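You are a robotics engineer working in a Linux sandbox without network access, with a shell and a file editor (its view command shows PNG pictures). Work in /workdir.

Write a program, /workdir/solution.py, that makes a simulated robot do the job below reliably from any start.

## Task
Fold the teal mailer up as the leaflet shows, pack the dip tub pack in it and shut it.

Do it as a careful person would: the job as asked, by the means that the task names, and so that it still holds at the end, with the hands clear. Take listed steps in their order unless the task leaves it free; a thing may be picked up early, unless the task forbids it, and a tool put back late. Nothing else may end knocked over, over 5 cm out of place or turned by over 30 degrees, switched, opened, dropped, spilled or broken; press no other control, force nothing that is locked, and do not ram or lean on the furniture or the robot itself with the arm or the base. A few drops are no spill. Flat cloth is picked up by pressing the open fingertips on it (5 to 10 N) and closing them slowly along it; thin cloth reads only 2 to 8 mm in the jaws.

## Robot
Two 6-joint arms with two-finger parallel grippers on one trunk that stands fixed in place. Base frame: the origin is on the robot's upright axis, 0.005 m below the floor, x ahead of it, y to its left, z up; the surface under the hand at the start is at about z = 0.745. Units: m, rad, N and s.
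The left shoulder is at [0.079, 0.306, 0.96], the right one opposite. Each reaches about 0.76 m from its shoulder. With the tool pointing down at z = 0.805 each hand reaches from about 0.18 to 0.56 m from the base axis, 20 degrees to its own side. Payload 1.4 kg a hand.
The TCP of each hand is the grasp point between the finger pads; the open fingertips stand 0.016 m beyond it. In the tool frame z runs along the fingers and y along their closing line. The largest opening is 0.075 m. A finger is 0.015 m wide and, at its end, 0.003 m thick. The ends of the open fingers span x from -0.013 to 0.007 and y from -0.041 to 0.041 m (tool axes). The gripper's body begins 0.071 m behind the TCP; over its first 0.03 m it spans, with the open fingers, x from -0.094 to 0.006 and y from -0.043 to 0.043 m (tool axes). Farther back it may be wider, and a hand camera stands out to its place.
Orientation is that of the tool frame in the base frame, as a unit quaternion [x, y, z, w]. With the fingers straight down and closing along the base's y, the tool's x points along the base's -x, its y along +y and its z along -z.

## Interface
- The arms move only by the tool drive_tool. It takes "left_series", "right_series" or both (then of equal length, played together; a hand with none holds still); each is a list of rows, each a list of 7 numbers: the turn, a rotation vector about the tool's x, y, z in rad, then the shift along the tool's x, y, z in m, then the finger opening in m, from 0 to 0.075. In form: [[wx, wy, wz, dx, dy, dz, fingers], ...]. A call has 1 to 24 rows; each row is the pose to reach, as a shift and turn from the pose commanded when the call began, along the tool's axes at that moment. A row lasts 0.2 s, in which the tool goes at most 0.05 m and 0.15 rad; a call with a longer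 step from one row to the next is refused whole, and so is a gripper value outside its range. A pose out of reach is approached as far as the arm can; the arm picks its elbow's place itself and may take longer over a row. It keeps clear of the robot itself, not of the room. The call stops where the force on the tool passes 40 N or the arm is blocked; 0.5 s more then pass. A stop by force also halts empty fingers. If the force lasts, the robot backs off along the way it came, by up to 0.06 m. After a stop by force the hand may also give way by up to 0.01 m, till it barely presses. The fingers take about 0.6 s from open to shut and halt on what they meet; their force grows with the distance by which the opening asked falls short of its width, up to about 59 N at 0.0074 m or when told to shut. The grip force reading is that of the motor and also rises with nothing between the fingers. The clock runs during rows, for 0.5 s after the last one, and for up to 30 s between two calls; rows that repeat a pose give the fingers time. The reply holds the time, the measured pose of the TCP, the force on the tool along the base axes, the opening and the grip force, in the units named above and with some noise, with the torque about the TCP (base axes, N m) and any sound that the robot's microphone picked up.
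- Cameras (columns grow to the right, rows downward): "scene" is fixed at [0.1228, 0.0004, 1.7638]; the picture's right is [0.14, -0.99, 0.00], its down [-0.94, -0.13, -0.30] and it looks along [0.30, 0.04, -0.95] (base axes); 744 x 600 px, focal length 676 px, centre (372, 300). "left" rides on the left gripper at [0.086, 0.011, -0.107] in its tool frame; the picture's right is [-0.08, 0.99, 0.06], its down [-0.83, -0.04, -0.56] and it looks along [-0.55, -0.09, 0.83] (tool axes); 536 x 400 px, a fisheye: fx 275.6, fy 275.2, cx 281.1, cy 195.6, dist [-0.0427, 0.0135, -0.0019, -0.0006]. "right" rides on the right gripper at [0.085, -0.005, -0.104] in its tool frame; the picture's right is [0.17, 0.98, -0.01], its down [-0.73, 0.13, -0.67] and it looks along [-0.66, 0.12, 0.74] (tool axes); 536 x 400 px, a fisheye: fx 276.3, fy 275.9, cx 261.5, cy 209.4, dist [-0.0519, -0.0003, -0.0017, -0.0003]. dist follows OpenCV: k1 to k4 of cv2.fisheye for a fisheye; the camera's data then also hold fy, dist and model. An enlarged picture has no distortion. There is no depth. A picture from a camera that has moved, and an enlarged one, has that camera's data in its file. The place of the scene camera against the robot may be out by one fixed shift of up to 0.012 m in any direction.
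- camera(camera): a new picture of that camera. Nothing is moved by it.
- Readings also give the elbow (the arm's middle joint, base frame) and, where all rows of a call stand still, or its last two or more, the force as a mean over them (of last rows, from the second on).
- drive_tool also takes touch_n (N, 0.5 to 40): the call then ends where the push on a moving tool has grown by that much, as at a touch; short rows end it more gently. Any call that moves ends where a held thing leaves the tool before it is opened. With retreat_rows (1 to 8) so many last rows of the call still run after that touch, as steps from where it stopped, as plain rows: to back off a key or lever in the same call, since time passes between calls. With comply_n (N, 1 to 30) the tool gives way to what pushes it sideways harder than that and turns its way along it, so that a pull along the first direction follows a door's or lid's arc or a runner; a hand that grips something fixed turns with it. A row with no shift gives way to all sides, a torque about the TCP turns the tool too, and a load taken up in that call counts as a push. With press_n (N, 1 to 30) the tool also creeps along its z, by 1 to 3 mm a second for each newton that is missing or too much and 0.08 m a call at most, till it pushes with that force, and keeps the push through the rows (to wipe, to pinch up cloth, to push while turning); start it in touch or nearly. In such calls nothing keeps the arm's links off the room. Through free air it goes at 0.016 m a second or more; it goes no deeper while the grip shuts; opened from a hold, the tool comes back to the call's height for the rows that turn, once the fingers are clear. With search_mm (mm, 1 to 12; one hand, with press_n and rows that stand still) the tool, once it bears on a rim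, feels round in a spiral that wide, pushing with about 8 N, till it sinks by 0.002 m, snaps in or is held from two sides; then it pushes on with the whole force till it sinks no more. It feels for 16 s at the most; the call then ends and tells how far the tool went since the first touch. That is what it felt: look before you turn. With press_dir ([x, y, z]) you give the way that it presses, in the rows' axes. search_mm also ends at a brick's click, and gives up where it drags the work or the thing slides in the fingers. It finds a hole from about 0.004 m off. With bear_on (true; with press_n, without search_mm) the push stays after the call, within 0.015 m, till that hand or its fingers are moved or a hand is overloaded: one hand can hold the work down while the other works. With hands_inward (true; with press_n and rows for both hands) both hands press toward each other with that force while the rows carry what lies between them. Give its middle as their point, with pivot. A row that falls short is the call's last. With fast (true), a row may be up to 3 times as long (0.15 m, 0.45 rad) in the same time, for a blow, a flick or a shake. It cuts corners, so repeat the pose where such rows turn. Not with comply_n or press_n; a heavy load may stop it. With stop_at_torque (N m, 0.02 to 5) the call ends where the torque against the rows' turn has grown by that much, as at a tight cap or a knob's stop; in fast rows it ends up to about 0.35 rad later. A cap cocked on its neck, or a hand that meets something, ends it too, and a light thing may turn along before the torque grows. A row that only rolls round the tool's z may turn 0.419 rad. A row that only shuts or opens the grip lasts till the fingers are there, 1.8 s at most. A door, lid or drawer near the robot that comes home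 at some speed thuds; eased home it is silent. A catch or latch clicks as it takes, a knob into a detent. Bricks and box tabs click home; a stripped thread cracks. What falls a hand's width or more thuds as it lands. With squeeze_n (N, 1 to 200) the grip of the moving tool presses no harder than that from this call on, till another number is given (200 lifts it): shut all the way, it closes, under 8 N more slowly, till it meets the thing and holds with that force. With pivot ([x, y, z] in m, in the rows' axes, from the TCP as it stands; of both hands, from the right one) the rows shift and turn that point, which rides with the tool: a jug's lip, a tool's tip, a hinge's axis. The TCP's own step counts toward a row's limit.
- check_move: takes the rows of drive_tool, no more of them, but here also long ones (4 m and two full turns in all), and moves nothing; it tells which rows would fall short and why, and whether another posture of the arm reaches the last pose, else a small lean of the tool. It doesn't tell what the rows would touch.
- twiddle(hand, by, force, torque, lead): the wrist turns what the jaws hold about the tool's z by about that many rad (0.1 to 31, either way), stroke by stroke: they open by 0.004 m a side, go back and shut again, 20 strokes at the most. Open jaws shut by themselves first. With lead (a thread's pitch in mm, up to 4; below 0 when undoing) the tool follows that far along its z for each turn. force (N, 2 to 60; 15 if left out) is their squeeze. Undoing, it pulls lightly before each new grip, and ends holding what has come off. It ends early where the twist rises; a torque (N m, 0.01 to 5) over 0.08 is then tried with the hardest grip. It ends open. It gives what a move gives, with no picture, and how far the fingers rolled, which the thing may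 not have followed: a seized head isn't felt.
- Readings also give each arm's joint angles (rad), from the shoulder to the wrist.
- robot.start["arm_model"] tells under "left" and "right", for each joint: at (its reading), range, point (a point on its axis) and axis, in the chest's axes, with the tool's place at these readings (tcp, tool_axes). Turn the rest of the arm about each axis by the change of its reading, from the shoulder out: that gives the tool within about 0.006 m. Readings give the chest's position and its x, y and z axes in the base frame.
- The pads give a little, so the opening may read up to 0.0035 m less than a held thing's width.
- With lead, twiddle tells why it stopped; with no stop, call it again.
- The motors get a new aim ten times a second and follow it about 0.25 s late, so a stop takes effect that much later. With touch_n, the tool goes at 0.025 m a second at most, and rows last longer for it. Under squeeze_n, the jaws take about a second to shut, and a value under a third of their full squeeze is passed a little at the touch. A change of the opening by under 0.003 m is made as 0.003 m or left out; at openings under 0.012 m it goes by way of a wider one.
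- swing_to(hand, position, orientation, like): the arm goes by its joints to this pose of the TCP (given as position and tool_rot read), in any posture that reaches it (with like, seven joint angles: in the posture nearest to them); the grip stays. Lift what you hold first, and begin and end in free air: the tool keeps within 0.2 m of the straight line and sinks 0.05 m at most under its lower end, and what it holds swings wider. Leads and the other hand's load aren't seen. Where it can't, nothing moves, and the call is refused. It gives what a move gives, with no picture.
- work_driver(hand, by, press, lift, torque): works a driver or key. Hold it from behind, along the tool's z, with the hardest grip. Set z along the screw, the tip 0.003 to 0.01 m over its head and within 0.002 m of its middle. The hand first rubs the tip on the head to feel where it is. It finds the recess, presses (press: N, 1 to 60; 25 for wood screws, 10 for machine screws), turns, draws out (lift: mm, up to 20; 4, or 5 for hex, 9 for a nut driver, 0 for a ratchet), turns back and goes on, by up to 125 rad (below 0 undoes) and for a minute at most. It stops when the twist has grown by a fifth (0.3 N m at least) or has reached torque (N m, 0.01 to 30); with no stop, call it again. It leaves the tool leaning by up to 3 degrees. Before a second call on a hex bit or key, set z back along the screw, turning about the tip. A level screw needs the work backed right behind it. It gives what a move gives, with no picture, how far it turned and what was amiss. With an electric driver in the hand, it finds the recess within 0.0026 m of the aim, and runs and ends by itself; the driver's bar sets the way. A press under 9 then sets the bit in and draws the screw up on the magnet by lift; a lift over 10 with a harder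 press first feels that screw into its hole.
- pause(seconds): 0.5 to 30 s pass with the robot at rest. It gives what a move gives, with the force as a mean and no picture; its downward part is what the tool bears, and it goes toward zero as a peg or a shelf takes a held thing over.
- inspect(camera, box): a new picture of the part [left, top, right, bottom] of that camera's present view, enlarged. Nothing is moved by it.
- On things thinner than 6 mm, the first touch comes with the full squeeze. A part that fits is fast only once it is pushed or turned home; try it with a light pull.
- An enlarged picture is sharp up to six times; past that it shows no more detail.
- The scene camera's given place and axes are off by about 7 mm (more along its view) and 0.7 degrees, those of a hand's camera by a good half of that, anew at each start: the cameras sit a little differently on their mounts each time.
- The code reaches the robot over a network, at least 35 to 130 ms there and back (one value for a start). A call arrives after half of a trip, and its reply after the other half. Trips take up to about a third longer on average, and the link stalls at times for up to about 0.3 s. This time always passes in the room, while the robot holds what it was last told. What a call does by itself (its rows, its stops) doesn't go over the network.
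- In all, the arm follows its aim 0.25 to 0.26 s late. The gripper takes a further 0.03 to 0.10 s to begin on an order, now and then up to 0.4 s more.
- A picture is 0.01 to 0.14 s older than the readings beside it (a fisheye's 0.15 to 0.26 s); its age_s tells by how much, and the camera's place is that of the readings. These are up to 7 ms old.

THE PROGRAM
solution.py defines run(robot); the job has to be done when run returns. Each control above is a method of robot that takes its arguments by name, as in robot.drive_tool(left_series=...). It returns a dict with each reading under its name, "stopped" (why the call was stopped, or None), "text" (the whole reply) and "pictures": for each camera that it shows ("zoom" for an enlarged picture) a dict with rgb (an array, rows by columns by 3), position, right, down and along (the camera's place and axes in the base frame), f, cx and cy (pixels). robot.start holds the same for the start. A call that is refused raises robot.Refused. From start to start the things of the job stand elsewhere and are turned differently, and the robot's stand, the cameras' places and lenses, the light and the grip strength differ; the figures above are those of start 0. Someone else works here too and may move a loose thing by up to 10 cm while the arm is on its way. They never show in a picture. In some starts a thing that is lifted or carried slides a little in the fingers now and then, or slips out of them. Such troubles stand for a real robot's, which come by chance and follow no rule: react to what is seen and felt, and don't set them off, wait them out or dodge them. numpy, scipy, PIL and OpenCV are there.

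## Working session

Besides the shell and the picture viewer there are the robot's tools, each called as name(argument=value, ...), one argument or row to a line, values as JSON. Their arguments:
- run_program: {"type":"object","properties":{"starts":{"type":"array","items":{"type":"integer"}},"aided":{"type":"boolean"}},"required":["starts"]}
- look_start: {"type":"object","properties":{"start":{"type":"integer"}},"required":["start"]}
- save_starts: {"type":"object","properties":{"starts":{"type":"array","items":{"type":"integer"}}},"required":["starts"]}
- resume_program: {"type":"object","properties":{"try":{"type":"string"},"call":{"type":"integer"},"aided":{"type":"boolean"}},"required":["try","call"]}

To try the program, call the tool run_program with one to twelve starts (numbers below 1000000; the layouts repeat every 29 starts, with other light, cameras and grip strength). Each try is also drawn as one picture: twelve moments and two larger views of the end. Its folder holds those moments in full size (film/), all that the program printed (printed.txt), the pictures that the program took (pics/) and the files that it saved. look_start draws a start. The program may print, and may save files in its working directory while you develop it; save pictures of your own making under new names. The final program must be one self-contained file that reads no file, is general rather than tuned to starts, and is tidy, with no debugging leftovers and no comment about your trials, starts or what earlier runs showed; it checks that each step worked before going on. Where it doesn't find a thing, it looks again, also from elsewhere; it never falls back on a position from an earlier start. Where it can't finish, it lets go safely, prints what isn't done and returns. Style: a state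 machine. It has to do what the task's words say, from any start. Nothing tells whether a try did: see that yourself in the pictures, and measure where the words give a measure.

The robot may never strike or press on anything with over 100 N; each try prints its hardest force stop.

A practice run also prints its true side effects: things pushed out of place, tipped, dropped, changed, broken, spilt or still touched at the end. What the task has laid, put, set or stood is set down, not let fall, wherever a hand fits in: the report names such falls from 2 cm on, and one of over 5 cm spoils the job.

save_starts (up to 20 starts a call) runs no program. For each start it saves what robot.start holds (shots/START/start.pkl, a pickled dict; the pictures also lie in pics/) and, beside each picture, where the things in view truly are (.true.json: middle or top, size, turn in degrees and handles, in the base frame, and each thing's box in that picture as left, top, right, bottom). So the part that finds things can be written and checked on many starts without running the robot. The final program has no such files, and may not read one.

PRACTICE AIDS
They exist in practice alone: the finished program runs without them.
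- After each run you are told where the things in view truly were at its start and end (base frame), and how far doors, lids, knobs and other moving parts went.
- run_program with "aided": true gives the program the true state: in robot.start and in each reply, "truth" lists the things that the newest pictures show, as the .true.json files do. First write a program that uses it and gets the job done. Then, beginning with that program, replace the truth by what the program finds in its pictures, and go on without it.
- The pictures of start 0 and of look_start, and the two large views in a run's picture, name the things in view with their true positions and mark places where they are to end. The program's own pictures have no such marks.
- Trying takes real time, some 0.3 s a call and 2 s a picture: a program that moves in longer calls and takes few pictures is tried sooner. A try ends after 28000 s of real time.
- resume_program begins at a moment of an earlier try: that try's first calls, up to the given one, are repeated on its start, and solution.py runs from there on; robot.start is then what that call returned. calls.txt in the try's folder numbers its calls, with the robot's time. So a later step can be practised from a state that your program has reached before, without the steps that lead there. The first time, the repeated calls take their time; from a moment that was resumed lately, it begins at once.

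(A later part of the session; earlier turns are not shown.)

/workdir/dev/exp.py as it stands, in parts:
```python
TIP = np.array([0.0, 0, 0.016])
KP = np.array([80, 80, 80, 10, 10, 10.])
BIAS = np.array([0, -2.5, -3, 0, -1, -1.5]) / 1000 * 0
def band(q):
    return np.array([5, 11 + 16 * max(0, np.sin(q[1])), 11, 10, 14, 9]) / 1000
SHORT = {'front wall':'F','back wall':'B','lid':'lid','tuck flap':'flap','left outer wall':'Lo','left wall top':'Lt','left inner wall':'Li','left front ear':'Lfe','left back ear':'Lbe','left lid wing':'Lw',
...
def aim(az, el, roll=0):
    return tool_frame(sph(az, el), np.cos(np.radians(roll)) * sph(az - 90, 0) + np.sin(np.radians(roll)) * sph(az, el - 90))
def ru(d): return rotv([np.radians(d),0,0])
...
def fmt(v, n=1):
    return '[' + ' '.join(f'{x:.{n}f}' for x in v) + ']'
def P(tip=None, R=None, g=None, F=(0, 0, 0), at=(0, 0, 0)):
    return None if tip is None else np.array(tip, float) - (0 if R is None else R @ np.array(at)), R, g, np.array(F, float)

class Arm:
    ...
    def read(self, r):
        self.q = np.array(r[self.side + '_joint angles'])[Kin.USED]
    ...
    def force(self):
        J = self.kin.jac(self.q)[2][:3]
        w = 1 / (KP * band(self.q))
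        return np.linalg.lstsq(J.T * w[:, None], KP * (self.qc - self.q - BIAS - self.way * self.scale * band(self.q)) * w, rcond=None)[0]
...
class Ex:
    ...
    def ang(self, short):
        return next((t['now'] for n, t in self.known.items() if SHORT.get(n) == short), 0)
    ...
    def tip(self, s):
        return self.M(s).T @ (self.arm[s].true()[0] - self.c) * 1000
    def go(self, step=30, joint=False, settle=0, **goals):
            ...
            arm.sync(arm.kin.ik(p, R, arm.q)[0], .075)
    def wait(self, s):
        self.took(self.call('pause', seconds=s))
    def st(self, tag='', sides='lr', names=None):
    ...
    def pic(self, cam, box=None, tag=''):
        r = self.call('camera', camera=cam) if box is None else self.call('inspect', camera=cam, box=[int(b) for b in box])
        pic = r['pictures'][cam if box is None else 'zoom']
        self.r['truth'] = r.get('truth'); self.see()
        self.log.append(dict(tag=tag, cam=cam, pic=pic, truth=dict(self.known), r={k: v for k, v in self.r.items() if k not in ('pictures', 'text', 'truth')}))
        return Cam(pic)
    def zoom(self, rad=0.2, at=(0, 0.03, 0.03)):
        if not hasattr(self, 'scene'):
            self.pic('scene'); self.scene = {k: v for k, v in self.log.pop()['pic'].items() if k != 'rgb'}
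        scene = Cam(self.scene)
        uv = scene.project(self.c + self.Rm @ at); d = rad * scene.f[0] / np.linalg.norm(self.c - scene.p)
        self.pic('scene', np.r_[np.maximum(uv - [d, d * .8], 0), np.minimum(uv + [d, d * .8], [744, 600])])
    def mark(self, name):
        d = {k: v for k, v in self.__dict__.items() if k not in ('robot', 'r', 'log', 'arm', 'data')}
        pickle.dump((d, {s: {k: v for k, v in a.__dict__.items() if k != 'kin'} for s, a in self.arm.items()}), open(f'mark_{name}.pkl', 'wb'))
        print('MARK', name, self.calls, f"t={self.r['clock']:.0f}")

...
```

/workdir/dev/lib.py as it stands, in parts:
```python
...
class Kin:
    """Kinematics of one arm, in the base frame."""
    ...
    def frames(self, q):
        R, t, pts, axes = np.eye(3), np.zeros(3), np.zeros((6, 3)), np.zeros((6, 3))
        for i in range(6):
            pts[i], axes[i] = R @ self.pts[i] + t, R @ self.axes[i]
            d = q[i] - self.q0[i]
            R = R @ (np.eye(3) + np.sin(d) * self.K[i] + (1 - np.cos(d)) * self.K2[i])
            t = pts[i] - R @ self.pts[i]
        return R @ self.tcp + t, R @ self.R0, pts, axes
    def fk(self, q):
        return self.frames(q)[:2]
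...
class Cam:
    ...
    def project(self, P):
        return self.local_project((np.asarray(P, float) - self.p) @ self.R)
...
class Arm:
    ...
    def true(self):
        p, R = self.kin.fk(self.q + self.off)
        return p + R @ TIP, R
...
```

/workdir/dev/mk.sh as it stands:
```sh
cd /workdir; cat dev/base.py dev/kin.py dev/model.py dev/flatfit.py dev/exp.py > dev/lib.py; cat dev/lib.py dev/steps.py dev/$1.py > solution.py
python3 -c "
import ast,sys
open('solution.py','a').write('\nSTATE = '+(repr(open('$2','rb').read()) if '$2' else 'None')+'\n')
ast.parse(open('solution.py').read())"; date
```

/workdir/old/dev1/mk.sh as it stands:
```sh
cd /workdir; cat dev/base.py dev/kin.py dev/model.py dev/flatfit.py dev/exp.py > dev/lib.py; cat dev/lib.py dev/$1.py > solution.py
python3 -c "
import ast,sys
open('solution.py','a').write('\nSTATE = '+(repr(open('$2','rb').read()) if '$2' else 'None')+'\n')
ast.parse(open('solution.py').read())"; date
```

```bash
cd /workdir && for i in 4 5 6 7 8; do echo "--- e$i"; cat dev/e$i.py; done; for r in 019 020 021 022 023 024; do echo "== $r"; cut -c1-150 runs/${r}_start1/printed.txt | head -24; done
```

```text
--- e4
def main(b, robot):
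    rng = np.random.default_rng(0); D=b.log
    b.c = np.array([0.32,0.0,0.745]); b.Rm = rotv([0,0,-np.pi/2])
    def rec(tag):
        D.append((tag, {s: list(v) for s, v in b.cmd.items()}, {k: v for k, v in b.r.items() if k not in ('pictures', 'text', 'truth')}))
    rec('start')
    for u,v,el in ((190,0,60),(140,100,65),(260,-30,88)):
        b.go(left=[b.P('left',[-u,v,90],sph(0,el),[-1,0,0])], right=[b.P('right',[u,v,90],sph(180,el),[0,-1,0])]); rec('go')
        for k in range(3):
            b.r = robot.pause(seconds=0.5+k*k); rec('pause')
        q0 = {s: b.kin[s].ik(*b.cmd[s][:2], b.q(s))[0] for s in SIDES}
        sg = rng.choice([-1,1],6)*[0.5,0.5,0.5,1,1,1]
        for d in (0.06,0.055,0.05,0.045,0.04,0.035,0.03,0.025,0.02,0.015,0.01,0.0,-0.01,-0.02,-0.04,-0.035,-0.03,-0.02,-0.01,0,0.01,0.02,0.03,0.04):
            b.go(**{s: (*b.kin[s].fk(q0[s]+sg*d), 0.0) for s in SIDES}); rec('step')
        for k in range(8):
            qs = {s: q0[s]+rng.uniform(-1,1,6)*[.04,.04,.04,.08,.08,.08] for s in SIDES}
            b.go(**{s: (*b.kin[s].fk(qs[s]), 0.0) for s in SIDES}); rec('rand')
            b.r = robot.pause(seconds=1); rec('pause')
--- e5
def main(b, a, w, H):
    P = b.P
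    b.go(left=[P([-75,20,40],sph(0,75),[0,-1,0],0),P([-75,20,8])], right=[P([75,20,40],sph(180,75),[0,-1,0],0),P([75,20,8])])
    b.go(step=.003,left=P([-75,20,0],F=[0,0,-3]), right=P([75,20,0],F=[0,0,-3])); b.st()
    b.go(step=.008,left=P([-5,85,0],F=[0,0,-3]), right=P([145,92,0],F=[0,0,-3])); b.st()
    b.go(left=P([-5,85,40]), right=P([145,92,40])); b.frame(); b.zoom(.3); b.mark('drag')
    zl, xl = sph(0,55), [-1,0,0]
    b.go(left=[P([-65,28,40],zl,xl,0),P([-65,28,8])])
    b.go(step=.003,left=P([-65,28,1],F=[0,0,-10]))
    zr, xr = unit([-0.45,0.25,-1]), [1,0,0]
    end = -w-H; u=55
    b.go(right=[P([u,end-25,40],zr,xr,0),P([u,end-7,6])])
    b.go(step=.003,right=P([u,end-7,-1],F=[0,0,-2])); b.st('down'); b.zoom()
    b.go(step=.003,right=[P([u,end,-1],F=[0,1,-2]),P(F=[0,3,-2])]); b.st('push',['right'])
    e = b.tip('right')
    b.go(step=0.003,right=[P(e+[0,0,2],F=[0,3,0]),P(e+[0,2,14],F=[0,3,0])]); b.st(f'h',['right'])
    def at(ang, r):
        t=np.radians(ang); return np.array([u,-w-r*np.cos(t)-4*np.sin(t),r*np.sin(t)-4*np.cos(t)])
    for ang,r in ((25,48),(35,44),(45,42)):
        b.go(step=0.004,right=P(at(ang,r),unit([-0.45,0.7,-1]),xr,F=[0,1,0])); b.st(f'a{ang}',['right'])
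    last=45
    for top in (60,90,120,150):
        for ang in range(last+15,top+1,15):
            b.go(step=0.006,right=P(at(ang,42)))
            if ang>=top-30: b.st(f'a{ang}',['right'])
        b.pic('right')
        b.go(step=0.01,right=[P(at(x,42)) for x in range(top-15,29,-15)]+[P(at(30,55))]); b.st('rel',[]); last=30
        b.wait(5); b.st('wait',[])
    b.go(right=P([u+50,end-20,60])); b.wait(20); b.st('wait',[]); b.zoom()
--- e6
def main(b, a, w, H):
    P = b.P
    zl, xl = sph(0,55), [-1,0,0]
    b.go(left=[P([-65,28,20],zl,xl,0)])
    zr, xr = unit([-0.45,0.25,-1]), [1,0,0]
    b.go(right=P([250,40,60],sph(180,60),[1,0,0],0))
    for el,xl,xr in ((90,[0,-1,0],[0,-1,0]),(90,[-1,0,0],[1,0,0]),(70,[-1,0,0],[1,0,0]),(55,[-1,0,0],[1,0,0]),(70,[0,-1,0],[0,-1,0]),(55,[0,-1,0],[0,-1,0])):
        b.go(left=P([0,40,30],sph(0,el),xl,0))
        print(el,xl,b.probe('right',[P([240-10*i,40,30],sph(180,el),xr,0) for i in range(24)]))
    b.go(left=P([-250,40,80],sph(0,90),[0,-1,0],0))
    for el,x in ((90,[1,0,0]),(90,[0,-1,0]),(60,[0,-1,0]),(60,[1,0,0]),(35,[1,0,0])):
        print(el,x,b.probe('right',[P([80,40-10*i,10],sph(90,el),x,0) for i in range(24)]))
    b.go(right=P([200,-40,130],sph(0,50),[0,-1,0],75)); b.pic('right')
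    b.go(right=P([250,20,130],sph(-90,70),[1,1,0],75)); b.pic('right')
--- e7
def main(b, a, w, H):
    P = b.P
    zl, xl = sph(0,50), [-1,0,0]
    b.go(left=[P([-80,0,40],zl,xl,0),P([-80,0,8])])
    b.go(step=.003,left=P([-80,0,1],F=[0,0,-10]))
    zr, xr = sph(180,82), [0,-1,0]
    end = a+2*H+2
    b.go(right=[P([end+25,0,40],zr,xr,0),P([end+8,0,5])])
    b.go(step=.003,right=P([end+8,0,-2.5],F=[0,0,-1.5]))
    b.go(step=.003,right=[P([end,0,-2.5],F=[-1,0,-1.5]),P(F=[-3,0,-1.5])]); b.st('push',['right'])
    e = b.tip('right')
    b.go(step=0.003,right=[P(e+[0,0,2],F=[-3,0,0]),P(e+[-2,0,20],F=[-3,0,0])]); b.st(f'h',['right'])
    for d,h,f in ((10,38,3),(25,50,3),(45,52,2),(70,50,1),(90,47,1)):
        b.go(step=0.004,right=[P(e+[-d,0,h],F=[-f,0,0])]); b.st(f'h',['right'])
    assert b.T()['right outer wall']['now']>10
    def at(ang, r):
        t=np.radians(ang); return np.array([a+r*np.cos(t),0,r*np.sin(t)-3*np.cos(t)])
    last=60
    for top in (60,90,120,150):
        for ang in range(last+15,top+1,15):
            b.go(step=0.006,right=P(at(ang,42),sph(180,50),xr))
            if ang>=top-15: b.st(f'a{ang}',['right'])
        b.pic('right')
        b.go(step=0.01,right=[P(at(x,42),sph(180,40),xr) for x in range(top-15,44,-15)]+[P(at(20,80),sph(180,30),xr),P(at(8,100))]); b.st('rel',[]); last=45
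        b.wait(5); b.st('wait',[])
        b.go(step=0.01,right=[P(at(20,80)),P(at(45,45))]); 
    b.go(right=P([end+30,0,30])); b.wait(20); b.st('wait',[]); b.zoom()
--- e8
def main(b, a, w, H):
    P = b.P
    end = a+2*H+2
    xr=[0,-1,0]
    b.go(step=.006,right=[P([130,0,40],sph(180,35),xr,30)])
    b.go(step=.01,right=[P([230,0,70],sph(180,25),xr,30),P([240,0,15],g=0)])
    b.frame()
    def A(ang, r, el=25):
        t=np.radians(ang); return P([a+r*np.cos(t)+3*np.sin(t),0,r*np.sin(t)-3*np.cos(t)],sph(180,el),xr,0)
    b.go(step=.01,right=[P([225,0,8]),A(8,100),A(20,80),A(35,55)])
    def st(t): print(t,b.T()['right outer wall']['now'],fmt(b.Rm.T@b.arm['right'].force()),end=' | ')
    for top,hold in ((100,0),(100,0),(100,0),(100,0),(100,3),(100,10),(100,30),(100,30),(145,0),(145,30),(180,0),(180,30)):
        now=int(max(35,b.T()['right outer wall']['now']-15))
        b.go(step=0.008,right=[A(ang,45,max(25,ang-100)) for ang in list(range(now,top,15))+[top]]); st(f'a{top} hold {hold}')
        if hold: b.wait(hold); st('held')
        lo=int(top*.35-5)
        b.go(step=0.012,right=[A(x,45,max(25,x-100)) for x in list(range(top-15,max(lo,35),-15))+[max(lo,35)]]); st('rel'); print()
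    b.wait(30); st('wait')
== 019
[213.7 -1.3 1.3] --- el 25 t=21 r[206.9 -1.3 15.8] e[0 -1 4] F[-0.8 0.7 -2.8] m[0 0 0]-89/0 
[206.8 0.3 2.2] push t=23 r[200.0 0.3 16.7] e[1 0 5] F[-4.6 0.4 -2.9] m[0 0 0]-89/0 
[205.8 -2.1 8.0] h6 t=25 r[199.1 -2.1 22.5] e[-1 -2 -0] F[-2.7 0.5 0.1] m[0 0 0]-89/0 
[191.6 -0.2 8.6] in t=27 r[184.8 -0.2 23.1] e[-0 -1 0] F[-1.4 0.9 -0.4] m[0 0 0]-89/0 
rel t=28 m[0 0 0]-89/0 
[213.5 0.6 0.2] --- el 32 t=31 r[205.0 0.6 13.8] e[-0 1 3] F[-0.3 0.4 -2.3] m[0 0 0]-89/0 
[206.4 1.5 1.2] push t=33 r[198.0 1.5 14.8] e[1 2 4] F[-4.1 0.2 -2.7] m[0 0 0]-89/0 
[203.6 -2.0 6.3] h6 t=35 r[195.1 -2.0 19.9] e[-3 -4 -1] F[-0.9 0.6 1.5] m[0 0 0]-89/0 
[190.8 0.5 7.6] in t=37 r[182.3 0.5 21.2] e[-1 -1 0] F[-1.2 0.2 -0.4] m[0 0 0]-89/0 
rel t=38 m[0 0 0]-89/0 
[213.2 -0.3 -0.4] --- el 40 t=41 r[202.9 -0.3 11.8] e[-0 -0 2] F[-0.2 0.6 -2.1] m[0 0 0]-89/0 
[206.1 1.6 1.0] push t=42 r[195.8 1.6 13.3] e[1 2 4] F[-3.9 0.1 -2.6] m[0 0 0]-89/0 
[202.1 -0.0 6.9] h6 t=45 r[191.8 -0.0 19.1] e[-4 -2 -0] F[0.1 0.6 2.2] m[0 0 0]-89/0 
[188.4 0.5 8.8] in t=47 r[178.1 0.5 21.1] e[-3 -1 2] F[-0.4 -0.2 -0.8] m[0 0 0]-89/0 
rel t=48 m[0 0 0]-89/0 
[212.9 -3.7 -0.9] --- el 50 t=51 r[200.7 -3.7 9.3] e[-1 -4 2] F[-0.1 0.7 -2.0] m[0 0 0]-89/0 
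[206.9 -0.7 -0.2] push t=52 r[194.7 -0.7 10.1] e[1 -1 2] F[-3.8 0.5 -2.2] m[0 0 0]-89/0 
[201.8 -2.0 9.1] h6 t=54 r[189.5 -2.0 19.4] e[-5 -1 3] F[-2.0 -0.1 -1.0] m[0 0 0]-89/0 Ro=1
[189.5 -1.1 7.3] in t=56 r[177.3 -1.1 17.6] e[-2 -0 1] F[-0.8 -0.2 -1.1] m[0 0 0]-89/0 Ro=1
rel t=58 m[0 0 0]-89/0 Ro=1
== 020
-- 10 push t=21 r[205.7 0.6 -3.4] e[0 1 -1] F[-2.9 0.1 -1.1] m[0 0 0]-89/0 
up t=23 r[203.9 0.5 14.7] e[1 -0 -1] F[-2.5 -0.0 1.5] m[0 0 0]-89/0 Ri=3.3 Ro=5.3 Rt=3.8
rel t=25 m[0 0 0]-89/0 Ri=0.9 Rt=0.7
-- 10 push t=28 r[205.4 2.5 -3.4] e[-0 3 -1] F[-2.7 0.0 0.1] m[0 0 0]-89/0 Ri=0.9 Rt=0.6
up t=31 r[203.5 1.8 15.0] e[1 -1 -1] F[-2.5 0.2 1.4] m[0 0 0]-89/0 Ri=3.6 Ro=6.0 Rt=4.2
held t=51 r[203.5 1.8 15.0] e[1 -1 -1] F[-2.5 0.2 1.4] m[0 0 0]-89/0 Ri=3.6 Ro=6.0 Rt=4.2
rel t=53 m[0 0 0]-89/0 Ri=0.8 Rt=0.6
-- 20 push t=56 r[205.5 0.3 -3.6] e[-0 0 -1] F[-3.0 -0.1 -1.3] m[0 0 0]-89/0 Ri=0.7 Rt=0.6
up t=60 r[198.2 0.7 33.9] e[1 0 -1] F[-3.1 -0.2 -1.5] m[0 0 0]-89/0 Ri=8.9 Ro=10 Rt=9.8
rel t=62 m[0 0 0]-89/0 Ro=0.2
-- 30 push t=65 r[205.8 1.1 -3.8] e[0 1 -1] F[-2.7 0.2 0.1] m[0 0 0]-89/0 Ro=0.2
up t=70 r[178.8 1.5 51.8] e[-11 0 -0] F[0.0 -0.1 -0.2] m[0 0 0]-89/0 Ro=0.2 Rt=-0.3
rel t=71 m[0 0 0]-89/0 Ro=0.2 Rt=-0.3
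-- 40 push t=75 r[205.1 0.0 -3.5] e[-1 0 -1] F[-2.8 0.1 -1.2] m[0 0 0]-89/0 Ro=0.2 Rt=-0.3
up t=81 r[165.8 0.8 68.5] e[-12 1 0] F[0.3 0.0 -1.3] m[0 0 0]-89/0 Rt=-0.2
rel t=82 m[0 0 0]-89/0 Rt=-0.2
-- 50 push t=86 r[205.7 0.2 -3.5] e[0 0 -1] F[-3.1 -0.0 -1.6] m[0 0 0]-89/0 Rt=-0.2
up t=94 r[157.4 1.2 79.6] e[-7 1 -2] F[-0.4 -0.1 -1.0] m[0 0 0]-89/0 Rt=-0.2
rel t=95 m[0 0 0]-89/0 Rt=-0.2
wait t=106 m[0 0 0]-89/0 Rt=-0.2
== 021
[216.3 0.6 9.9] [-0.4 -0.1 -0.6] --- el 68 t=20 m[0 0 0]-89/0 
[212.0 -1.2 -2.4] [-5.5 -0.6 -4.6] push t=22 m[0 0 0]-89/0 
[206.8 -0.7 3.2] [-1.4 -0.0 1.1] h5 t=24 m[0 0 0]-89/0 Ri=0.3 Ro=1.8 Rt=0.5
[219.3 -0.8 0.7] [0.3 0.0 0.4] out t=26 m[0 0 0]-89/0 Ri=0.3 Ro=0.9 Rt=0.5
[204.7 2.7 -2.0] [-1.8 0.1 1.2] push t=28 m[0 0 0]-89/0 Ri=0.3 Ro=0.8 Rt=0.5
[204.3 2.8 0.8] [-2.6 -0.0 0.8] h5 t=30 m[0 0 0]-89/0 Ri=0.3 Ro=1.9 Rt=0.5
[202.7 3.0 5.2] [-5.1 -0.6 -2.7] in t=32 m[0 0 0]-89/0 Ri=1.7 Ro=3.0 Rt=2.1
rel t=33 m[0 0 0]-89/0 Ri=1.3 Ro=0.3 Rt=1.2
[217.0 -2.6 5.6] [-0.1 -0.3 0.5] --- el 58 t=35 m[0 0 0]-89/0 
[204.7 -1.3 -1.4] [-2.3 0.3 -0.6] push t=38 m[-1 0 0]-89/0 
[204.9 -0.8 1.9] [-3.2 -0.2 -0.5] h5 t=40 m[-1 0 0]-89/0 Ro=1.1
[214.0 -1.5 0.3] [-0.7 0.0 -0.5] out t=41 m[-1 0 0]-89/0 Ro=1.0
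[205.0 0.0 -0.9] [-2.9 -0.3 -1.9] push t=43 m[-1 0 0]-89/0 Ro=1.0
[204.4 -0.8 3.4] [-3.0 -0.1 -0.4] h5 t=45 m[-1 0 0]-89/0 Ri=0.5 Ro=2.5 Rt=0.8
[202.7 0.4 3.9] [-4.7 -0.0 0.0] in t=47 m[-1 0 0]-89/0 Ri=0.9 Ro=2.9 Rt=1.3
rel t=48 m[-1 0 0]-89/0 Ri=1.2 Ro=0.3 Rt=1.2
[216.8 2.5 9.1] [-0.7 -0.2 -0.7] --- el 48 t=50 m[-1 0 0]-89/0 
[205.1 0.8 0.2] [-2.1 -0.1 -0.5] push t=52 m[-1 0 0]-89/0 
[200.8 -0.7 5.4] [-0.3 0.2 1.8] h5 t=55 m[-1 0 0]-89/0 
[213.4 0.7 2.9] [-0.4 0.2 -0.3] out t=56 m[-1 0 0]-89/0 
[207.1 1.5 0.2] [-3.1 0.3 -1.0] push t=58 m[-1 0 0]-89/0 
[201.4 3.4 9.9] [-1.6 -0.4 -0.9] h5 t=60 m[-1 0 0]-89/0 
[188.8 0.8 13.8] [0.0 0.1 -0.2] in t=62 m[-1 0 0]-89/0 
rel t=63 m[-1 0 0]-89/0 
== 022
[216.9 0.4 9.9] [-0.6 -0.3 -0.7] --- -8 30 t=20 m[0 0 0]-89/0 
[207.3 -2.5 -2.2] [-3.4 0.0 -2.1] push t=22 m[0 0 0]-89/0 
[204.0 -2.7 12.5] [-1.8 0.1 1.5] up t=24 m[0 0 0]-89/0 Ri=2.1 Ro=4.9 Rt=2.5
[0.06 -0.88 0.46]
[192.4 -1.4 12.9] [0.3 -0.1 0.9] roll t=27 m[0 0 0]-89/0 Ri=0.9 Rt=0.8
[197.3 -0.1 20.2] [-1.3 -0.6 -1.0] lean t=30 m[0 0 0]-89/0 Ri=0.9 Rt=0.8
[190.2 -1.5 20.6] [-1.1 -0.5 -1.2] in t=32 m[0 0 0]-89/0 Ri=0.9 Rt=0.8
rel t=33 m[0 0 0]-89/0 Ri=0.9 Rt=0.8
[218.2 1.6 9.3] [-0.7 -0.2 -0.3] --- 8 30 t=36 m[0 0 0]-89/0 
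[204.8 -0.6 -1.1] [-2.6 -0.1 -1.4] push t=39 m[0 0 0]-89/0 
[204.0 -0.7 13.7] [-2.9 0.1 0.2] up t=41 m[0 0 0]-89/0 Ri=2.5 Ro=4.7 Rt=3.0
[0.31 -0.83 0.46]
[191.4 -0.1 12.7] [0.2 0.5 1.4] roll t=44 m[0 0 0]-89/0 Ri=0.2
[194.1 1.7 15.1] [-0.2 -0.7 0.1] lean t=47 m[0 0 0]-89/0 Ri=0.2
[186.6 -0.9 18.3] [0.4 -0.3 -0.2] in t=48 m[0 0 0]-89/0 Ri=0.2
ERR RuntimeError('unreachable right [ 0.3533 -0.1929  0.7664] [ 0.0265  1.2375  1.1452  1.5059  0.8608 -0.6494]') [359, 390, 295, 257] b.go(right=W(e+
== 023
[213.3 -3.0 3.1] [0.2 0.2 -0.7] --- 72 72 t=19 m[0 0 0]-89/0 
[203.8 -0.6 -1.9] [-2.5 0.1 -1.3] push t=21 m[0 0 0]-89/0 
[193.9 0.5 17.8] [-0.8 0.2 1.6] up10 t=23 m[0 0 0]-89/0 Ri=1.0 Rt=0.9
[187.9 2.0 36.2] [-0.6 -0.3 1.5] up20 t=25 m[0 0 0]-89/0 Ri=1.0 Rt=0.9
[213.7 -3.2 4.2] [0.1 0.6 0.5] --- 72 45 t=26 m[0 0 0]-89/0 Ri=1.0 Rt=0.9
[203.6 0.3 -1.1] [-2.3 -0.0 -0.8] push t=29 m[0 0 0]-89/0 Ri=0.9 Rt=0.8
[202.3 -0.2 18.0] [-2.9 0.3 1.1] up10 t=31 m[0 0 0]-89/0 Ri=3.7 Ro=6.3 Rt=4.2
[187.7 -0.5 39.8] [-0.1 0.1 0.5] up20 t=33 m[0 0 0]-89/0 Ri=0.5 Rt=0.3
[213.2 -3.4 3.4] [0.2 0.4 0.4] --- 60 60 t=34 m[0 0 0]-89/0 Ri=0.5 Rt=0.3
[212.0 -0.5 -0.9] [-6.4 -0.3 -5.6] push t=36 m[0 0 0]-89/0 Ri=0.5 Rt=0.3
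[199.5 -1.6 20.9] [0.2 -0.1 0.7] up10 t=39 m[0 0 0]-89/0 Ri=0.4 Rt=0.2
[194.9 -1.6 39.0] [-0.5 0.0 -0.4] up20 t=41 m[0 0 0]-89/0 Ri=0.4 Rt=0.2
[213.0 -3.1 4.2] [0.5 0.4 0.7] --- 60 40 t=42 m[0 0 0]-89/0 Ri=0.4 Rt=0.2
[212.1 -0.5 -1.3] [-5.8 -0.4 -4.4] push t=44 m[0 0 0]-89/0 Ri=0.4 Rt=0.2
[200.5 -1.9 21.1] [0.2 -0.1 0.5] up10 t=47 m[0 0 0]-89/0 Ri=0.4 Rt=0.2
[196.8 -1.9 39.0] [0.3 0.1 0.7] up20 t=49 m[0 0 0]-89/0 Ri=0.4 Rt=0.2
[256.4 -0.5 23.5] [0.2 -0.2 0.1] rel t=53 m[0 0 0]-89/0 Ri=0.4 Rt=0.2
[256.4 -0.5 23.5] [0.2 -0.2 0.1] wait t=63 m[0 0 0]-89/0 Ri=0.4 Rt=0.2
MARK set 50
== 024
-- 35 push t=21 r[205.5 1.2 -4.0] e[-0 1 -2] F[-2.7 0.1 0.5] m[0 0 0]-89/0 
up t=23 r[204.8 1.6 9.6] e[0 0 -1] F[-2.9 -0.0 1.2] m[0 0 0]-89/0 Ri=2.0 Ro=4.2 Rt=2.4
rel t=26 r[212.6 2.6 0.8] e[-3 1 -0] F[0.5 -0.2 -0.5] m[0 0 0]-89/0 Ri=1.4 Ro=0.8 Rt=1.3
[211.1 0.2 1.8] [-2.9 0.3 -2.2] at t=32 m[0 0 0]-89/0 Ri=1.4 Ro=0.8 Rt=1.3
[199.3 1.9 1.6] [-3.7 0.1 -2.7] in t=33 m[0 0 0]-89/0 Ri=1.4 Ro=2.3 Rt=1.4
[175.6 9.5 8.5] [-6.3 -0.5 -0.2] in t=36 m[-4 6 0]-85/0 Ri=11 Ro=2.6 Rt=11
MARK under 32
[140.0 -0.8 14.5] [-1.5 0.0 1.0] a30 t=38 m[-4 6 0]-86/0 Ri=6.0 Ro=20 Rt=7.6
[197.2 2.1 2.7] [0.1 -0.6 0.6] rel t=41 m[-4 6 0]-86/0 Ri=1.4 Ro=6.0 Rt=1.4
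wait t=46 m[-4 6 0]-86/0 Ri=1.4 Ro=6.0 Rt=1.4
[132.5 -0.3 24.5] [-1.9 -0.0 0.3] a45 t=51 m[-4 6 1]-86/0 Lbe=0.4 Lfe=0.4 Lw=0.3 Lo=0.5 Ri=1.6 Ro=30 Rt=3.5
[196.7 1.3 2.4] [-0.1 -0.3 0.2] rel t=54 m[-4 6 0]-86/0 Lbe=0.4 Lfe=0.4 Lw=0.3 Lo=0.5 Ri=1.4 Ro=11 Rt=1.3
wait t=59 m[-4 6 0]-86/0 Lbe=0.4 Lfe=0.4 Lw=0.3 Lo=0.5 Ri=1.4 Ro=11 Rt=1.3
[125.8 -0.6 30.6] [-3.3 0.3 0.4] a60 t=64 m[-4 6 1]-86/0 Lbe=0.4 Lfe=0.4 Lw=0.3 Lo=0.5 Ri=1.4 Ro=40 Rt=1.4
[196.2 0.8 2.1] [0.4 -0.3 0.6] rel t=67 m[-4 6 0]-85/0 Lbe=0.5 Lfe=0.5 Lw=0.4 Lo=0.5 Ri=1.2 Ro=16 Rt=1.1
wait t=73 m[-4 6 0]-85/0 Lbe=0.5 Lfe=0.5 Lw=0.4 Lo=0.5 Ri=1.2 Ro=16 Rt=1.1
[103.5 -0.8 42.0] [-4.4 0.6 -0.8] a90 t=79 m[-4 6 0]-85/0 Lbe=0.5 Lfe=0.5 Lw=0.4 Lo=0.5 Ri=-8.1 Ro=74 Rt=-9.2
[197.1 0.8 3.0] [-0.6 0.6 0.1] rel t=83 m[-4 6 0]-85/0 Lbe=0.5 Lfe=0.5 Lw=0.4 Lo=0.5 Ri=-1.4 Ro=18 Rt=-1.4
wait t=88 m[-4 6 0]-85/0 Lbe=0.5 Lfe=0.5 Lw=0.4 Lo=0.5 Ri=-1.4 Ro=18 Rt=-1.4
[78.8 -0.0 39.9] [-3.8 0.5 -1.1] a120 t=95 m[-4 6 0]-85/0 Lbe=0.5 Lfe=0.5 Lw=0.4 Lo=0.5 Ri=-13 Ro=108 Rt=-44
[196.1 0.1 2.8] [0.5 -0.3 0.6] rel t=100 m[-4 6 0]-85/0 Lbe=0.5 Lfe=0.5 Lw=0.4 Lo=0.5 Ri=-1.4 Ro=26 Rt=-19
wait t=106 m[-4 6 0]-85/0 Lbe=0.5 Lfe=0.5 Lw=0.4 Lo=0.5 Ri=-1.4 Ro=26 Rt=-19
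wait t=130 m[-3 6 0]-85/0 Lbe=0.5 Lfe=0.5 Lw=0.4 Lo=0.5 Ri=-1.4 Ro=39 Rt=-20
```

```bash
cd /workdir && cat > dev/t5.py <<'E'
import sys,glob; sys.path.insert(0,'dev')
from lib import *
s=pickle.load(open('shots/0/start.pkl','rb'))
k=Kin(s,'right'); print(k.lo,k.hi,k.q0)
p,R,pts,ax=k.frames(k.q0); print(pts); print(ax); print((pts-p)@R)
import json
for n in range(29):
    T={t['name']:t for t in json.load(open(glob.glob(f'shots/{n}/pics/*scene*.true.json')[0]))['things']}
    m=T.get('teal mailer'); q=T.get('dip tub pack')
    print(n, m and (m['centre'],m['yaw']), q and (q['centre'][:2],q['yaw']), end=' | ' if n%2==0 else '\n')
E
python3 dev/t5.py
```

```text
[-2.5831 -1.5359  0.0349 -1.5359  0.0349 -2.0595] [3.0194 2.0595 3.0543 1.5359 3.1067 2.0595] [-0.152   0.1407  1.7911  1.2259  1.5781 -0.1442]
[[ 0.06   -0.2998  0.9189]
 [ 0.0798 -0.3028  0.9598]
 [ 0.1163 -0.3084  1.2212]
 [ 0.3639 -0.3463  1.1908]
 [ 0.4017 -0.3522  1.1162]
 [ 0.3621 -0.3463  1.0815]]
[[ 0.      0.      1.    ]
 [ 0.1514  0.9885  0.    ]
 [ 0.1514  0.9885  0.    ]
 [ 0.1514  0.9885  0.    ]
 [-0.9883  0.1514  0.016 ]
 [-0.0169 -0.0048 -0.9998]]
[[ 0.2557  0.045   0.0365]
 [ 0.2365  0.0419 -0.0047]
 [ 0.2044  0.0353 -0.2667]
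 [-0.0439 -0.0005 -0.2403]
 [-0.083  -0.0057 -0.1663]
 [-0.044   0.     -0.131 ]]
0 ([0.331, 0.26, 0.746], -92.0) ([0.43, 0.019], 107.0) | 1 ([0.304, 0.076, 0.737], -93.0) ([0.604, -0.197], 151.0)
2 ([0.432, 0.155, 0.737], -77.0) ([0.464, -0.153], -166.0) | 3 ([0.477, 0.074, 0.737], -62.0) ([0.674, -0.263], -84.0)
4 ([0.312, 0.12, 0.734], -111.0) ([0.367, -0.157], 137.0) | 5 ([0.4, 0.217, 0.751], -83.0) ([0.483, -0.127], 15.0)
6 ([0.303, 0.027, 0.744], -128.0) ([0.323, -0.253], 135.0) | 7 ([0.432, 0.291, 0.742], -91.0) ([0.461, -0.124], -47.0)
8 ([0.461, 0.311, 0.751], -121.0) ([0.664, -0.042], 66.0) | 9 ([0.472, 0.154, 0.745], -110.0) ([0.412, -0.168], -23.0)
10 ([0.326, 0.118, 0.733], -134.0) ([0.486, -0.241], -45.0) | 11 ([0.269, 0.107, 0.732], -89.0) ([0.363, -0.185], 174.0)
12 ([0.465, 0.18, 0.742], -93.0) ([0.579, -0.075], 39.0) | 13 ([0.278, 0.224, 0.74], -87.0) ([0.384, -0.18], -25.0)
14 ([0.411, 0.212, 0.744], -101.0) ([0.48, -0.09], 27.0) | 15 ([0.414, 0.236, 0.743], -84.0) ([0.466, -0.148], -6.0)
16 ([0.349, 0.105, 0.732], -85.0) ([0.306, -0.215], -145.0) | 17 ([0.347, 0.068, 0.742], -120.0) ([0.461, -0.249], 102.0)
18 ([0.307, 0.122, 0.744], -98.0) ([0.388, -0.218], -179.0) | 19 ([0.268, 0.188, 0.748], -94.0) ([0.369, -0.08], 14.0)
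20 ([0.47, 0.197, 0.739], -97.0) ([0.666, -0.025], 73.0) | 21 ([0.449, 0.167, 0.739], -114.0) ([0.448, -0.139], -4.0)
22 ([0.342, 0.318, 0.74], -140.0) ([0.33, 0.029], -80.0) | 23 ([0.355, 0.074, 0.739], -90.0) ([0.336, -0.248], 127.0)
24 ([0.44, 0.063, 0.739], -103.0) ([0.388, -0.281], 33.0) | 25 ([0.336, 0.212, 0.734], -98.0) ([0.371, -0.057], -155.0)
26 ([0.378, 0.218, 0.746], -92.0) ([0.52, -0.086], -66.0) | 27 ([0.402, 0.172, 0.743], -79.0) ([0.427, -0.145], -92.0)
28 ([0.45, 0.156, 0.739], -103.0) ([0.528, -0.228], 104.0) | 
```

View /workdir/runs/028_start24/film.png

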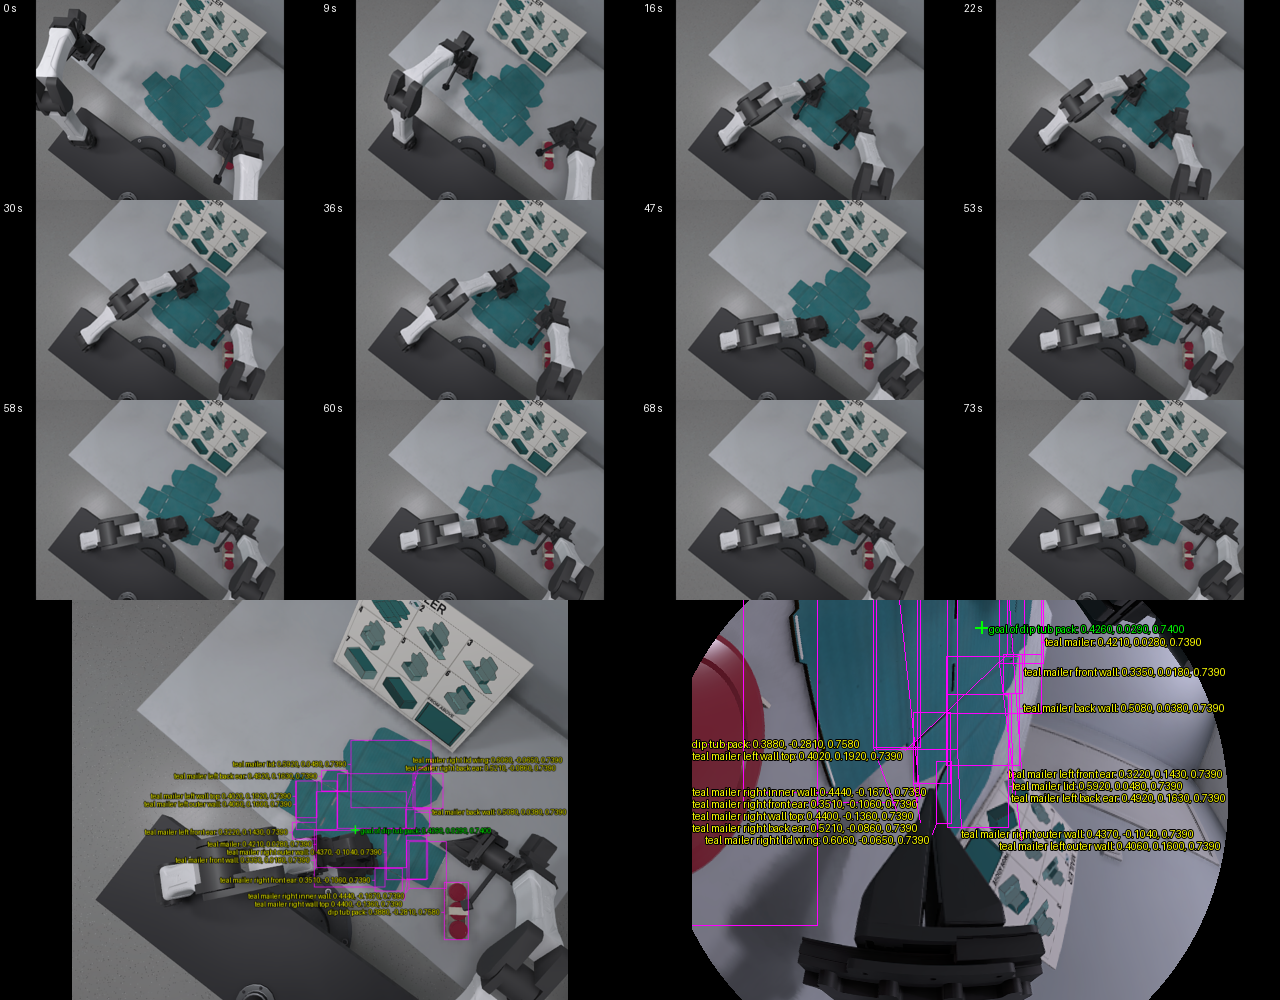

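```bash
cd /workdir && python3 - <<'E'
s=open('dev/exp.py').read()
s=s.replace("BIAS = np.array([0, -2.5, -3, 0, -1, -1.5]) / 1000 * 0","BIAS = np.array([0, -2.5, -2.5, 0, -1, -1.5]) / 1000")
s=s.replace("11, 10, 14, 9]) / 1000","12, 12, 13, 10]) / 1000")
s=s.replace("    def wait(self, s):","""    def anchor(self, s):
        a = self.arm[s]; a.goal[0] = a.true()[0]
        return self.tip(s)
    def wait(self, s):""")
open('dev/exp.py','w').write(s)
E
cat > dev/e11.py <<'E'
def main(b, a, w, H):
    ear=w-4.5; e=a-3; v=w+22
    b.go(left=[P([40,v,60],aim(20,55,-60),0),P([40,v,10])], right=[P([e+ear+15,v,60],ru(12)@aim(0,85),0),P([e+ear+8,v,6])])
    b.go(step=3,left=P([40,v,3],F=[0,0,-1])); b.anchor('left'); b.go(left=P(F=[1,0,-12])); b.st('hold')
    r=ear; t0=0
    for rate,f,top in ((0.5,6,75),):
        b.go(step=3,right=[P([e+ear+7,v,-2],F=[0,0,-.5]),P([e+ear+2,v,-2],F=[-1,0,-.7])])
        b.go(right=P(F=[-3,0,-.7])); b.anchor('right')
        b.go(right=P(F=[-f,0,-.7])); b.st('push')
        p0=b.anchor('right')
        def A(t):
            k=np.radians(t); return P(p0+[ear*(np.cos(k)-1),0,ear*np.sin(k)],ru(12)@aim(0,85-rate*t),F=[-f*np.cos(k)-.5*np.sin(k),0,-f*np.sin(k)+.5*np.cos(k)])
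        for t in range(15,top+1,15):
            b.go(step=2.5,right=[A(t-10),A(t-5),A(t)]); b.st(f'ear{t}','r')
            if t==30: b.pic('right')
        b.go(right=P([e+ear+25,v,50])); b.st('rel','')
E
sh dev/mk.sh e11 runs/028_start1/mark_drag.pkl
```

```text
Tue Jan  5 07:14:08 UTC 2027
```

resume_program(
  try="028_start1",
  call=12,
  aided=true,
)

```text
start 1: the program ran to its end; ended at 41 s after 25 calls; force stops 0; side effects: tub mailer back is still touched; picture: runs/029_start1/film.png
truly, at the start (base frame, m): teal mailer middle [0.304, 0.076, 0.737], turned -93.0 degrees; dip tub pack middle [0.604, -0.197, 0.756], turned 151.0 degrees; teal mailer inside top [0.308, 0.076, 0.738], turned -93.0 degrees; teal mailer left outer wall middle [0.311, 0.199, 0.737], turned to -0.0 degrees (shut 90.0, open 0.0); teal mailer left front ear middle [0.234, 0.195, 0.737], turned to -0.0 degrees (shut 90.0, open 0.0); teal mailer left wall top middle [0.313, 0.229, 0.737], turned to 0.0 degrees (shut 90.0, open 0.0); teal mailer left back ear middle [0.387, 0.187, 0.737], turned to 0.0 degrees (shut 90.0, open 0.0); teal mailer left inner wall middle [0.314, 0.259, 0.737], turned to 0.0 degrees (shut 90.0, open 0.0); teal mailer front wall middle [0.227, 0.08, 0.737], turned to -0.0 degrees (shut 90.0, open 0.0); teal mailer back wall middle [0.382, 0.072, 0.737], turned to -0.0 degrees (shut 90.0, open 0.0); teal mailer left lid wing middle [0.465, 0.171, 0.737], turned to 0.0 degrees (shut 90.0, open 0.0); teal mailer lid middle [0.459, 0.068, 0.737], turned to -0.0 degrees (shut 90.0, open 0.0); teal mailer right outer wall middle [0.298, -0.047, 0.737], turned to -0.0 degrees (shut 90.0, open 0.0); teal mailer right front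 ear middle [0.221, -0.035, 0.737], turned to -0.0 degrees (shut 90.0, open 0.0); teal mailer right back ear middle [0.375, -0.043, 0.737], turned to 0.0 degrees (shut 90.0, open 0.0); teal mailer right wall top middle [0.296, -0.077, 0.737], turned to 0.0 degrees (shut 90.0, open 0.0)
truly, at the end (base frame, m): teal mailer middle [0.344, 0.01, 0.737], turned -90.0 degrees; dip tub pack middle [0.604, -0.197, 0.756], turned 151.0 degrees; teal mailer inside top [0.348, 0.01, 0.739], turned -90.0 degrees; teal mailer back wall middle [0.422, 0.01, 0.737], turned to -0.0 degrees (shut 90.0, open 0.0); teal mailer left back ear middle [0.421, 0.125, 0.737], turned to 0.0 degrees (shut 90.0, open 0.0); teal mailer right back ear middle [0.421, -0.105, 0.737], turned to 0.8 degrees (shut 90.0, open 0.0); teal mailer right inner wall middle [0.343, -0.173, 0.737], turned to -0.0 degrees (shut 90.0, open 0.0); teal mailer right wall top middle [0.343, -0.143, 0.737], turned to -0.0 degrees (shut 90.0, open 0.0); teal mailer lid middle [0.499, 0.01, 0.737], turned to 0.0 degrees (shut 90.0, open 0.0); teal mailer left outer wall middle [0.345, 0.133, 0.737], turned to 0.1 degrees (shut 90.0, open 0.0); teal mailer left lid wing middle [0.5, 0.114, 0.737], turned to 0.0 degrees (shut 90.0, open 0.0); teal mailer right outer wall middle [0.344, -0.113, 0.737], turned to 0.1 degrees (shut 90.0, open 0.0); teal mailer left wall top middle [0.345, 0.164, 0.737], turned to -0.0 degrees (shut 90.0, open 0.0); teal mailer right lid wing middle [0.499, -0.094, 0.737], turned to 0.0 degrees (shut 90.0, open 0.0); teal mailer left inner wall middle [0.345, 0.194, 0.737], turned to -0.0 degrees (shut 90.0, open 0.0); teal mailer front wall middle [0.266, 0.011, 0.737], turned to 0.1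 degrees (shut 90.0, open 0.0)
truly, parts that move: teal mailer left outer wall turns from 90 (shut) to 0 (open) degrees: -0 at the start, -0 to 0.1 on the way, 0.1 at the end; teal mailer left front ear turns from 90 (shut) to 0 (open) degrees: -0 at the start, -0 to -0 on the way, 0 at the end; teal mailer left wall top turns from 90 (shut) to 0 (open) degrees: 0 at the start, 0 to 0 on the way, -0 at the end; teal mailer left back ear turns from 90 (shut) to 0 (open) degrees: 0 at the start, 0 to 0 on the way, 0 at the end; teal mailer left inner wall turns from 90 (shut) to 0 (open) degrees: 0 at the start, 0 to 0 on the way, -0 at the end; teal mailer front wall turns from 90 (shut) to 0 (open) degrees: -0 at the start, -0 to 0.1 on the way, 0.1 at the end; teal mailer back wall turns from 90 (shut) to 0 (open) degrees: -0 at the start, -0 to -0 on the way, -0 at the end; teal mailer left lid wing turns from 90 (shut) to 0 (open) degrees: 0 at the start, 0 to 0 on the way, 0 at the end
hold l[41 70 5] e[1 -2 -1] F[1 0 -11] r[148 71 3] e[0 -2 -3] F[0 0 1] m[0 0 0]-90 
push l[43 70 5] e[4 -1 -1] F[1 0 -11] r[136 73 0] e[-2 -1 0] F[-5 0 0] m[-2 0 0]-90 
ear15 r[106 74 17] e[-28 2 5] F[0 0 0] m[-2 0 0]-90 
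ear30 r[109 69 24] e[-20 -3 1] F[0 0 0] m[-2 0 0]-90 
ear45 r[110 64 28] e[-11 -9 -5] F[1 0 1] m[-2 0 0]-90 
ear60 r[110 64 30] e[-3 -9 -10] F[0 0 1] m[-2 0 0]-90 
ear75 r[106 63 28] e[5 -10 -17] F[0 0 0] m[-2 0 0]-90 
rel m[-2 0 0]-90
```

```bash
cd /workdir && python3 - <<'E'
s=open('dev/exp.py').read()
s=s.replace("    def mark(self, name):","""    def close_up(self, cam, at, rad=30):
        if cam not in self.__dict__.setdefault('mounts', {}):
            c = self.pic(cam); p, R = self.arm[cam].kin.fk(self.arm[cam].q); self.mounts[cam] = ({k: v for k, v in self.log.pop()['pic'].items() if k != 'rgb'}, p, R)
        pic, p0, R0 = self.mounts[cam]; p, R = self.arm[cam].true()
        uv = Cam(pic).project(p0 + R0 @ (R.T @ (self.arm[at].true()[0] - p) + TIP))
        self.pic(cam, np.r_[np.maximum(uv - [rad, rad * .8], 0), np.minimum(uv + [rad, rad * .8], [536, 400])])
    def mark(self, name):""")
open('dev/exp.py','w').write(s)
E
cat > dev/e11.py <<'E'
def main(b, a, w, H):
    ear=w-4.5; e=a-3; v=w+22
    b.go(left=[P([40,v,60],aim(20,55,-60),0),P([40,v,10])], right=[P([e+ear+15,v,60],aim(0,85),0),P([e+ear+8,v,6])])
    b.go(step=3,left=P([40,v,3],F=[0,0,-1])); b.anchor('left'); b.go(left=P(F=[1,0,-12])); b.mark('hold')
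    def st(t): print(t,fmt(b.tip('right')),fmt(b.Rm.T@b.arm['right'].force()),b.ang('Rbe'),b.r['right_grip_width'])
    b.go(step=3,right=[P([e+ear+7,v,-2],F=[0,0,-1])]); st('table'); b.close_up('right','right')
    b.go(step=3,right=[P([e+ear+2,v,-2],F=[-2,0,-1])]); st('edge'); b.close_up('right','right')
    for f in (3,4,5,6):
        b.anchor('right'); b.go(right=P(F=[-f,0,-1])); st(f)
    b.close_up('right','right'); b.zoom(.05,np.array([e+ear,v,0])/1000)
    for fz in (0,.5,1,1.5):
        b.anchor('right'); b.go(right=P(F=[-6,0,fz])); st(fz)
    b.close_up('right','right')
E
sh dev/mk.sh e11 runs/028_start1/mark_drag.pkl
```

```text
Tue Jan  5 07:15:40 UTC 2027
```

resume_program(
  try="028_start1",
  call=12,
  aided=true,
)

```text
start 1: the program ran to its end; ended at 36 s after 33 calls; force stops 0; side effects: tub mailer back is still touched; tub mailer right back ear is still touched; picture: runs/030_start1/film.png
truly, at the start (base frame, m): teal mailer middle [0.304, 0.076, 0.737], turned -93.0 degrees; dip tub pack middle [0.604, -0.197, 0.756], turned 151.0 degrees; teal mailer inside top [0.308, 0.076, 0.738], turned -93.0 degrees; teal mailer left outer wall middle [0.311, 0.199, 0.737], turned to -0.0 degrees (shut 90.0, open 0.0); teal mailer left front ear middle [0.234, 0.195, 0.737], turned to -0.0 degrees (shut 90.0, open 0.0); teal mailer left wall top middle [0.313, 0.229, 0.737], turned to 0.0 degrees (shut 90.0, open 0.0); teal mailer left back ear middle [0.387, 0.187, 0.737], turned to 0.0 degrees (shut 90.0, open 0.0); teal mailer left inner wall middle [0.314, 0.259, 0.737], turned to 0.0 degrees (shut 90.0, open 0.0); teal mailer front wall middle [0.227, 0.08, 0.737], turned to -0.0 degrees (shut 90.0, open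 0.0); teal mailer back wall middle [0.382, 0.072, 0.737], turned to -0.0 degrees (shut 90.0, open 0.0); teal mailer left lid wing middle [0.465, 0.171, 0.737], turned to 0.0 degrees (shut 90.0, open 0.0); teal mailer lid middle [0.459, 0.068, 0.737], turned to -0.0 degrees (shut 90.0, open 0.0); teal mailer right outer wall middle [0.298, -0.047, 0.737], turned to -0.0 degrees (shut 90.0, open 0.0); teal mailer right front ear middle [0.221, -0.035, 0.737], turned to -0.0 degrees (shut 90.0, open 0.0); teal mailer right back ear middle [0.375, -0.043, 0.737], turned to 0.0 degrees (shut 90.0, open 0.0); teal mailer right wall top middle [0.296, -0.077, 0.737], turned to 0.0 degrees (shut 90.0, open 0.0)
truly, at the end (base frame, m): teal mailer middle [0.344, 0.009, 0.737], turned -90.0 degrees; dip tub pack middle [0.604, -0.197, 0.756], turned 151.0 degrees; teal mailer inside top [0.348, 0.009, 0.739], turned -90.0 degrees; teal mailer right back ear middle [0.421, -0.107, 0.737], turned to -0.0 degrees (shut 90.0, open 0.0); teal mailer back wall middle [0.422, 0.008, 0.737], turned to -0.0 degrees (shut 90.0, open 0.0); teal mailer left back ear middle [0.421, 0.123, 0.737], turned to 0.0 degrees (shut 90.0, open 0.0); teal mailer right wall top middle [0.344, -0.145, 0.737], turned to -0.0 degrees (shut 90.0, open 0.0); teal mailer right outer wall middle [0.344, -0.115, 0.737], turned to 0.1 degrees (shut 90.0, open 0.0); teal mailer right inner wall middle [0.344, -0.175, 0.737], turned to -0.0 degrees (shut 90.0, open 0.0); teal mailer right lid wing middle [0.499, -0.096, 0.737], turned to 0.0 degrees (shut 90.0, open 0.0); teal mailer lid middle [0.499, 0.008, 0.737], turned to 0.0 degrees (shut 90.0, open 0.0); teal mailer left outer wall middle [0.344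, 0.132, 0.737], turned to 0.1 degrees (shut 90.0, open 0.0); teal mailer left lid wing middle [0.499, 0.112, 0.737], turned to 0.0 degrees (shut 90.0, open 0.0); teal mailer left wall top middle [0.344, 0.162, 0.737], turned to -0.0 degrees (shut 90.0, open 0.0); teal mailer right front ear middle [0.267, -0.106, 0.737], turned to 0.0 degrees (shut 90.0, open 0.0); teal mailer left inner wall middle [0.344, 0.192, 0.737], turned to -0.0 degrees (shut 90.0, open 0.0)
truly, parts that move: teal mailer left outer wall turns from 90 (shut) to 0 (open) degrees: -0 at the start, -0 to 0.1 on the way, 0.1 at the end; teal mailer left front ear turns from 90 (shut) to 0 (open) degrees: -0 at the start, -0 to -0 on the way, 0 at the end; teal mailer left wall top turns from 90 (shut) to 0 (open) degrees: 0 at the start, 0 to 0 on the way, -0 at the end; teal mailer left back ear turns from 90 (shut) to 0 (open) degrees: 0 at the start, 0 to 0 on the way, 0 at the end; teal mailer left inner wall turns from 90 (shut) to 0 (open) degrees: 0 at the start, 0 to 0 on the way, -0 at the end; teal mailer front wall turns from 90 (shut) to 0 (open) degrees: -0 at the start, -0 to 0.1 on the way, 0.1 at the end; teal mailer back wall turns from 90 (shut) to 0 (open) degrees: -0 at the start, -0 to -0 on the way, -0 at the end; teal mailer left lid wing turns from 90 (shut) to 0 (open) degrees: 0 at the start, 0 to 0 on the way, 0 at the end
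MARK hold 18 t=25
table [148.4 73.0 -2.7] [-0.2 -0.0 -0.6] 0.1 0.0
edge [138.0 72.2 -1.5] [-1.3 0.3 -0.5] 0.0 0.0
3 [138.3 71.9 -1.5] [-3.1 -0.1 -2.0] -0.0 0.0
4 [137.3 72.0 -1.6] [-3.9 -0.1 -1.8] -0.0 0.0
5 [137.3 72.0 -1.6] [-5.0 -0.2 -1.9] -0.0 0.0
6 [136.9 71.9 -1.5] [-6.0 -0.2 -2.0] -0.0 0.0
0 [136.8 71.8 -1.5] [-6.0 -0.2 -0.9] -0.0 0.0
0.5 [136.9 71.8 -1.6] [-6.1 -0.2 -0.4] -0.0 0.0
1 [136.9 71.8 -1.6] [-6.0 -0.2 0.1] -0.0 0.0
1.5 [136.9 71.8 -1.6] [-6.0 -0.2 0.6] -0.0 0.0
```

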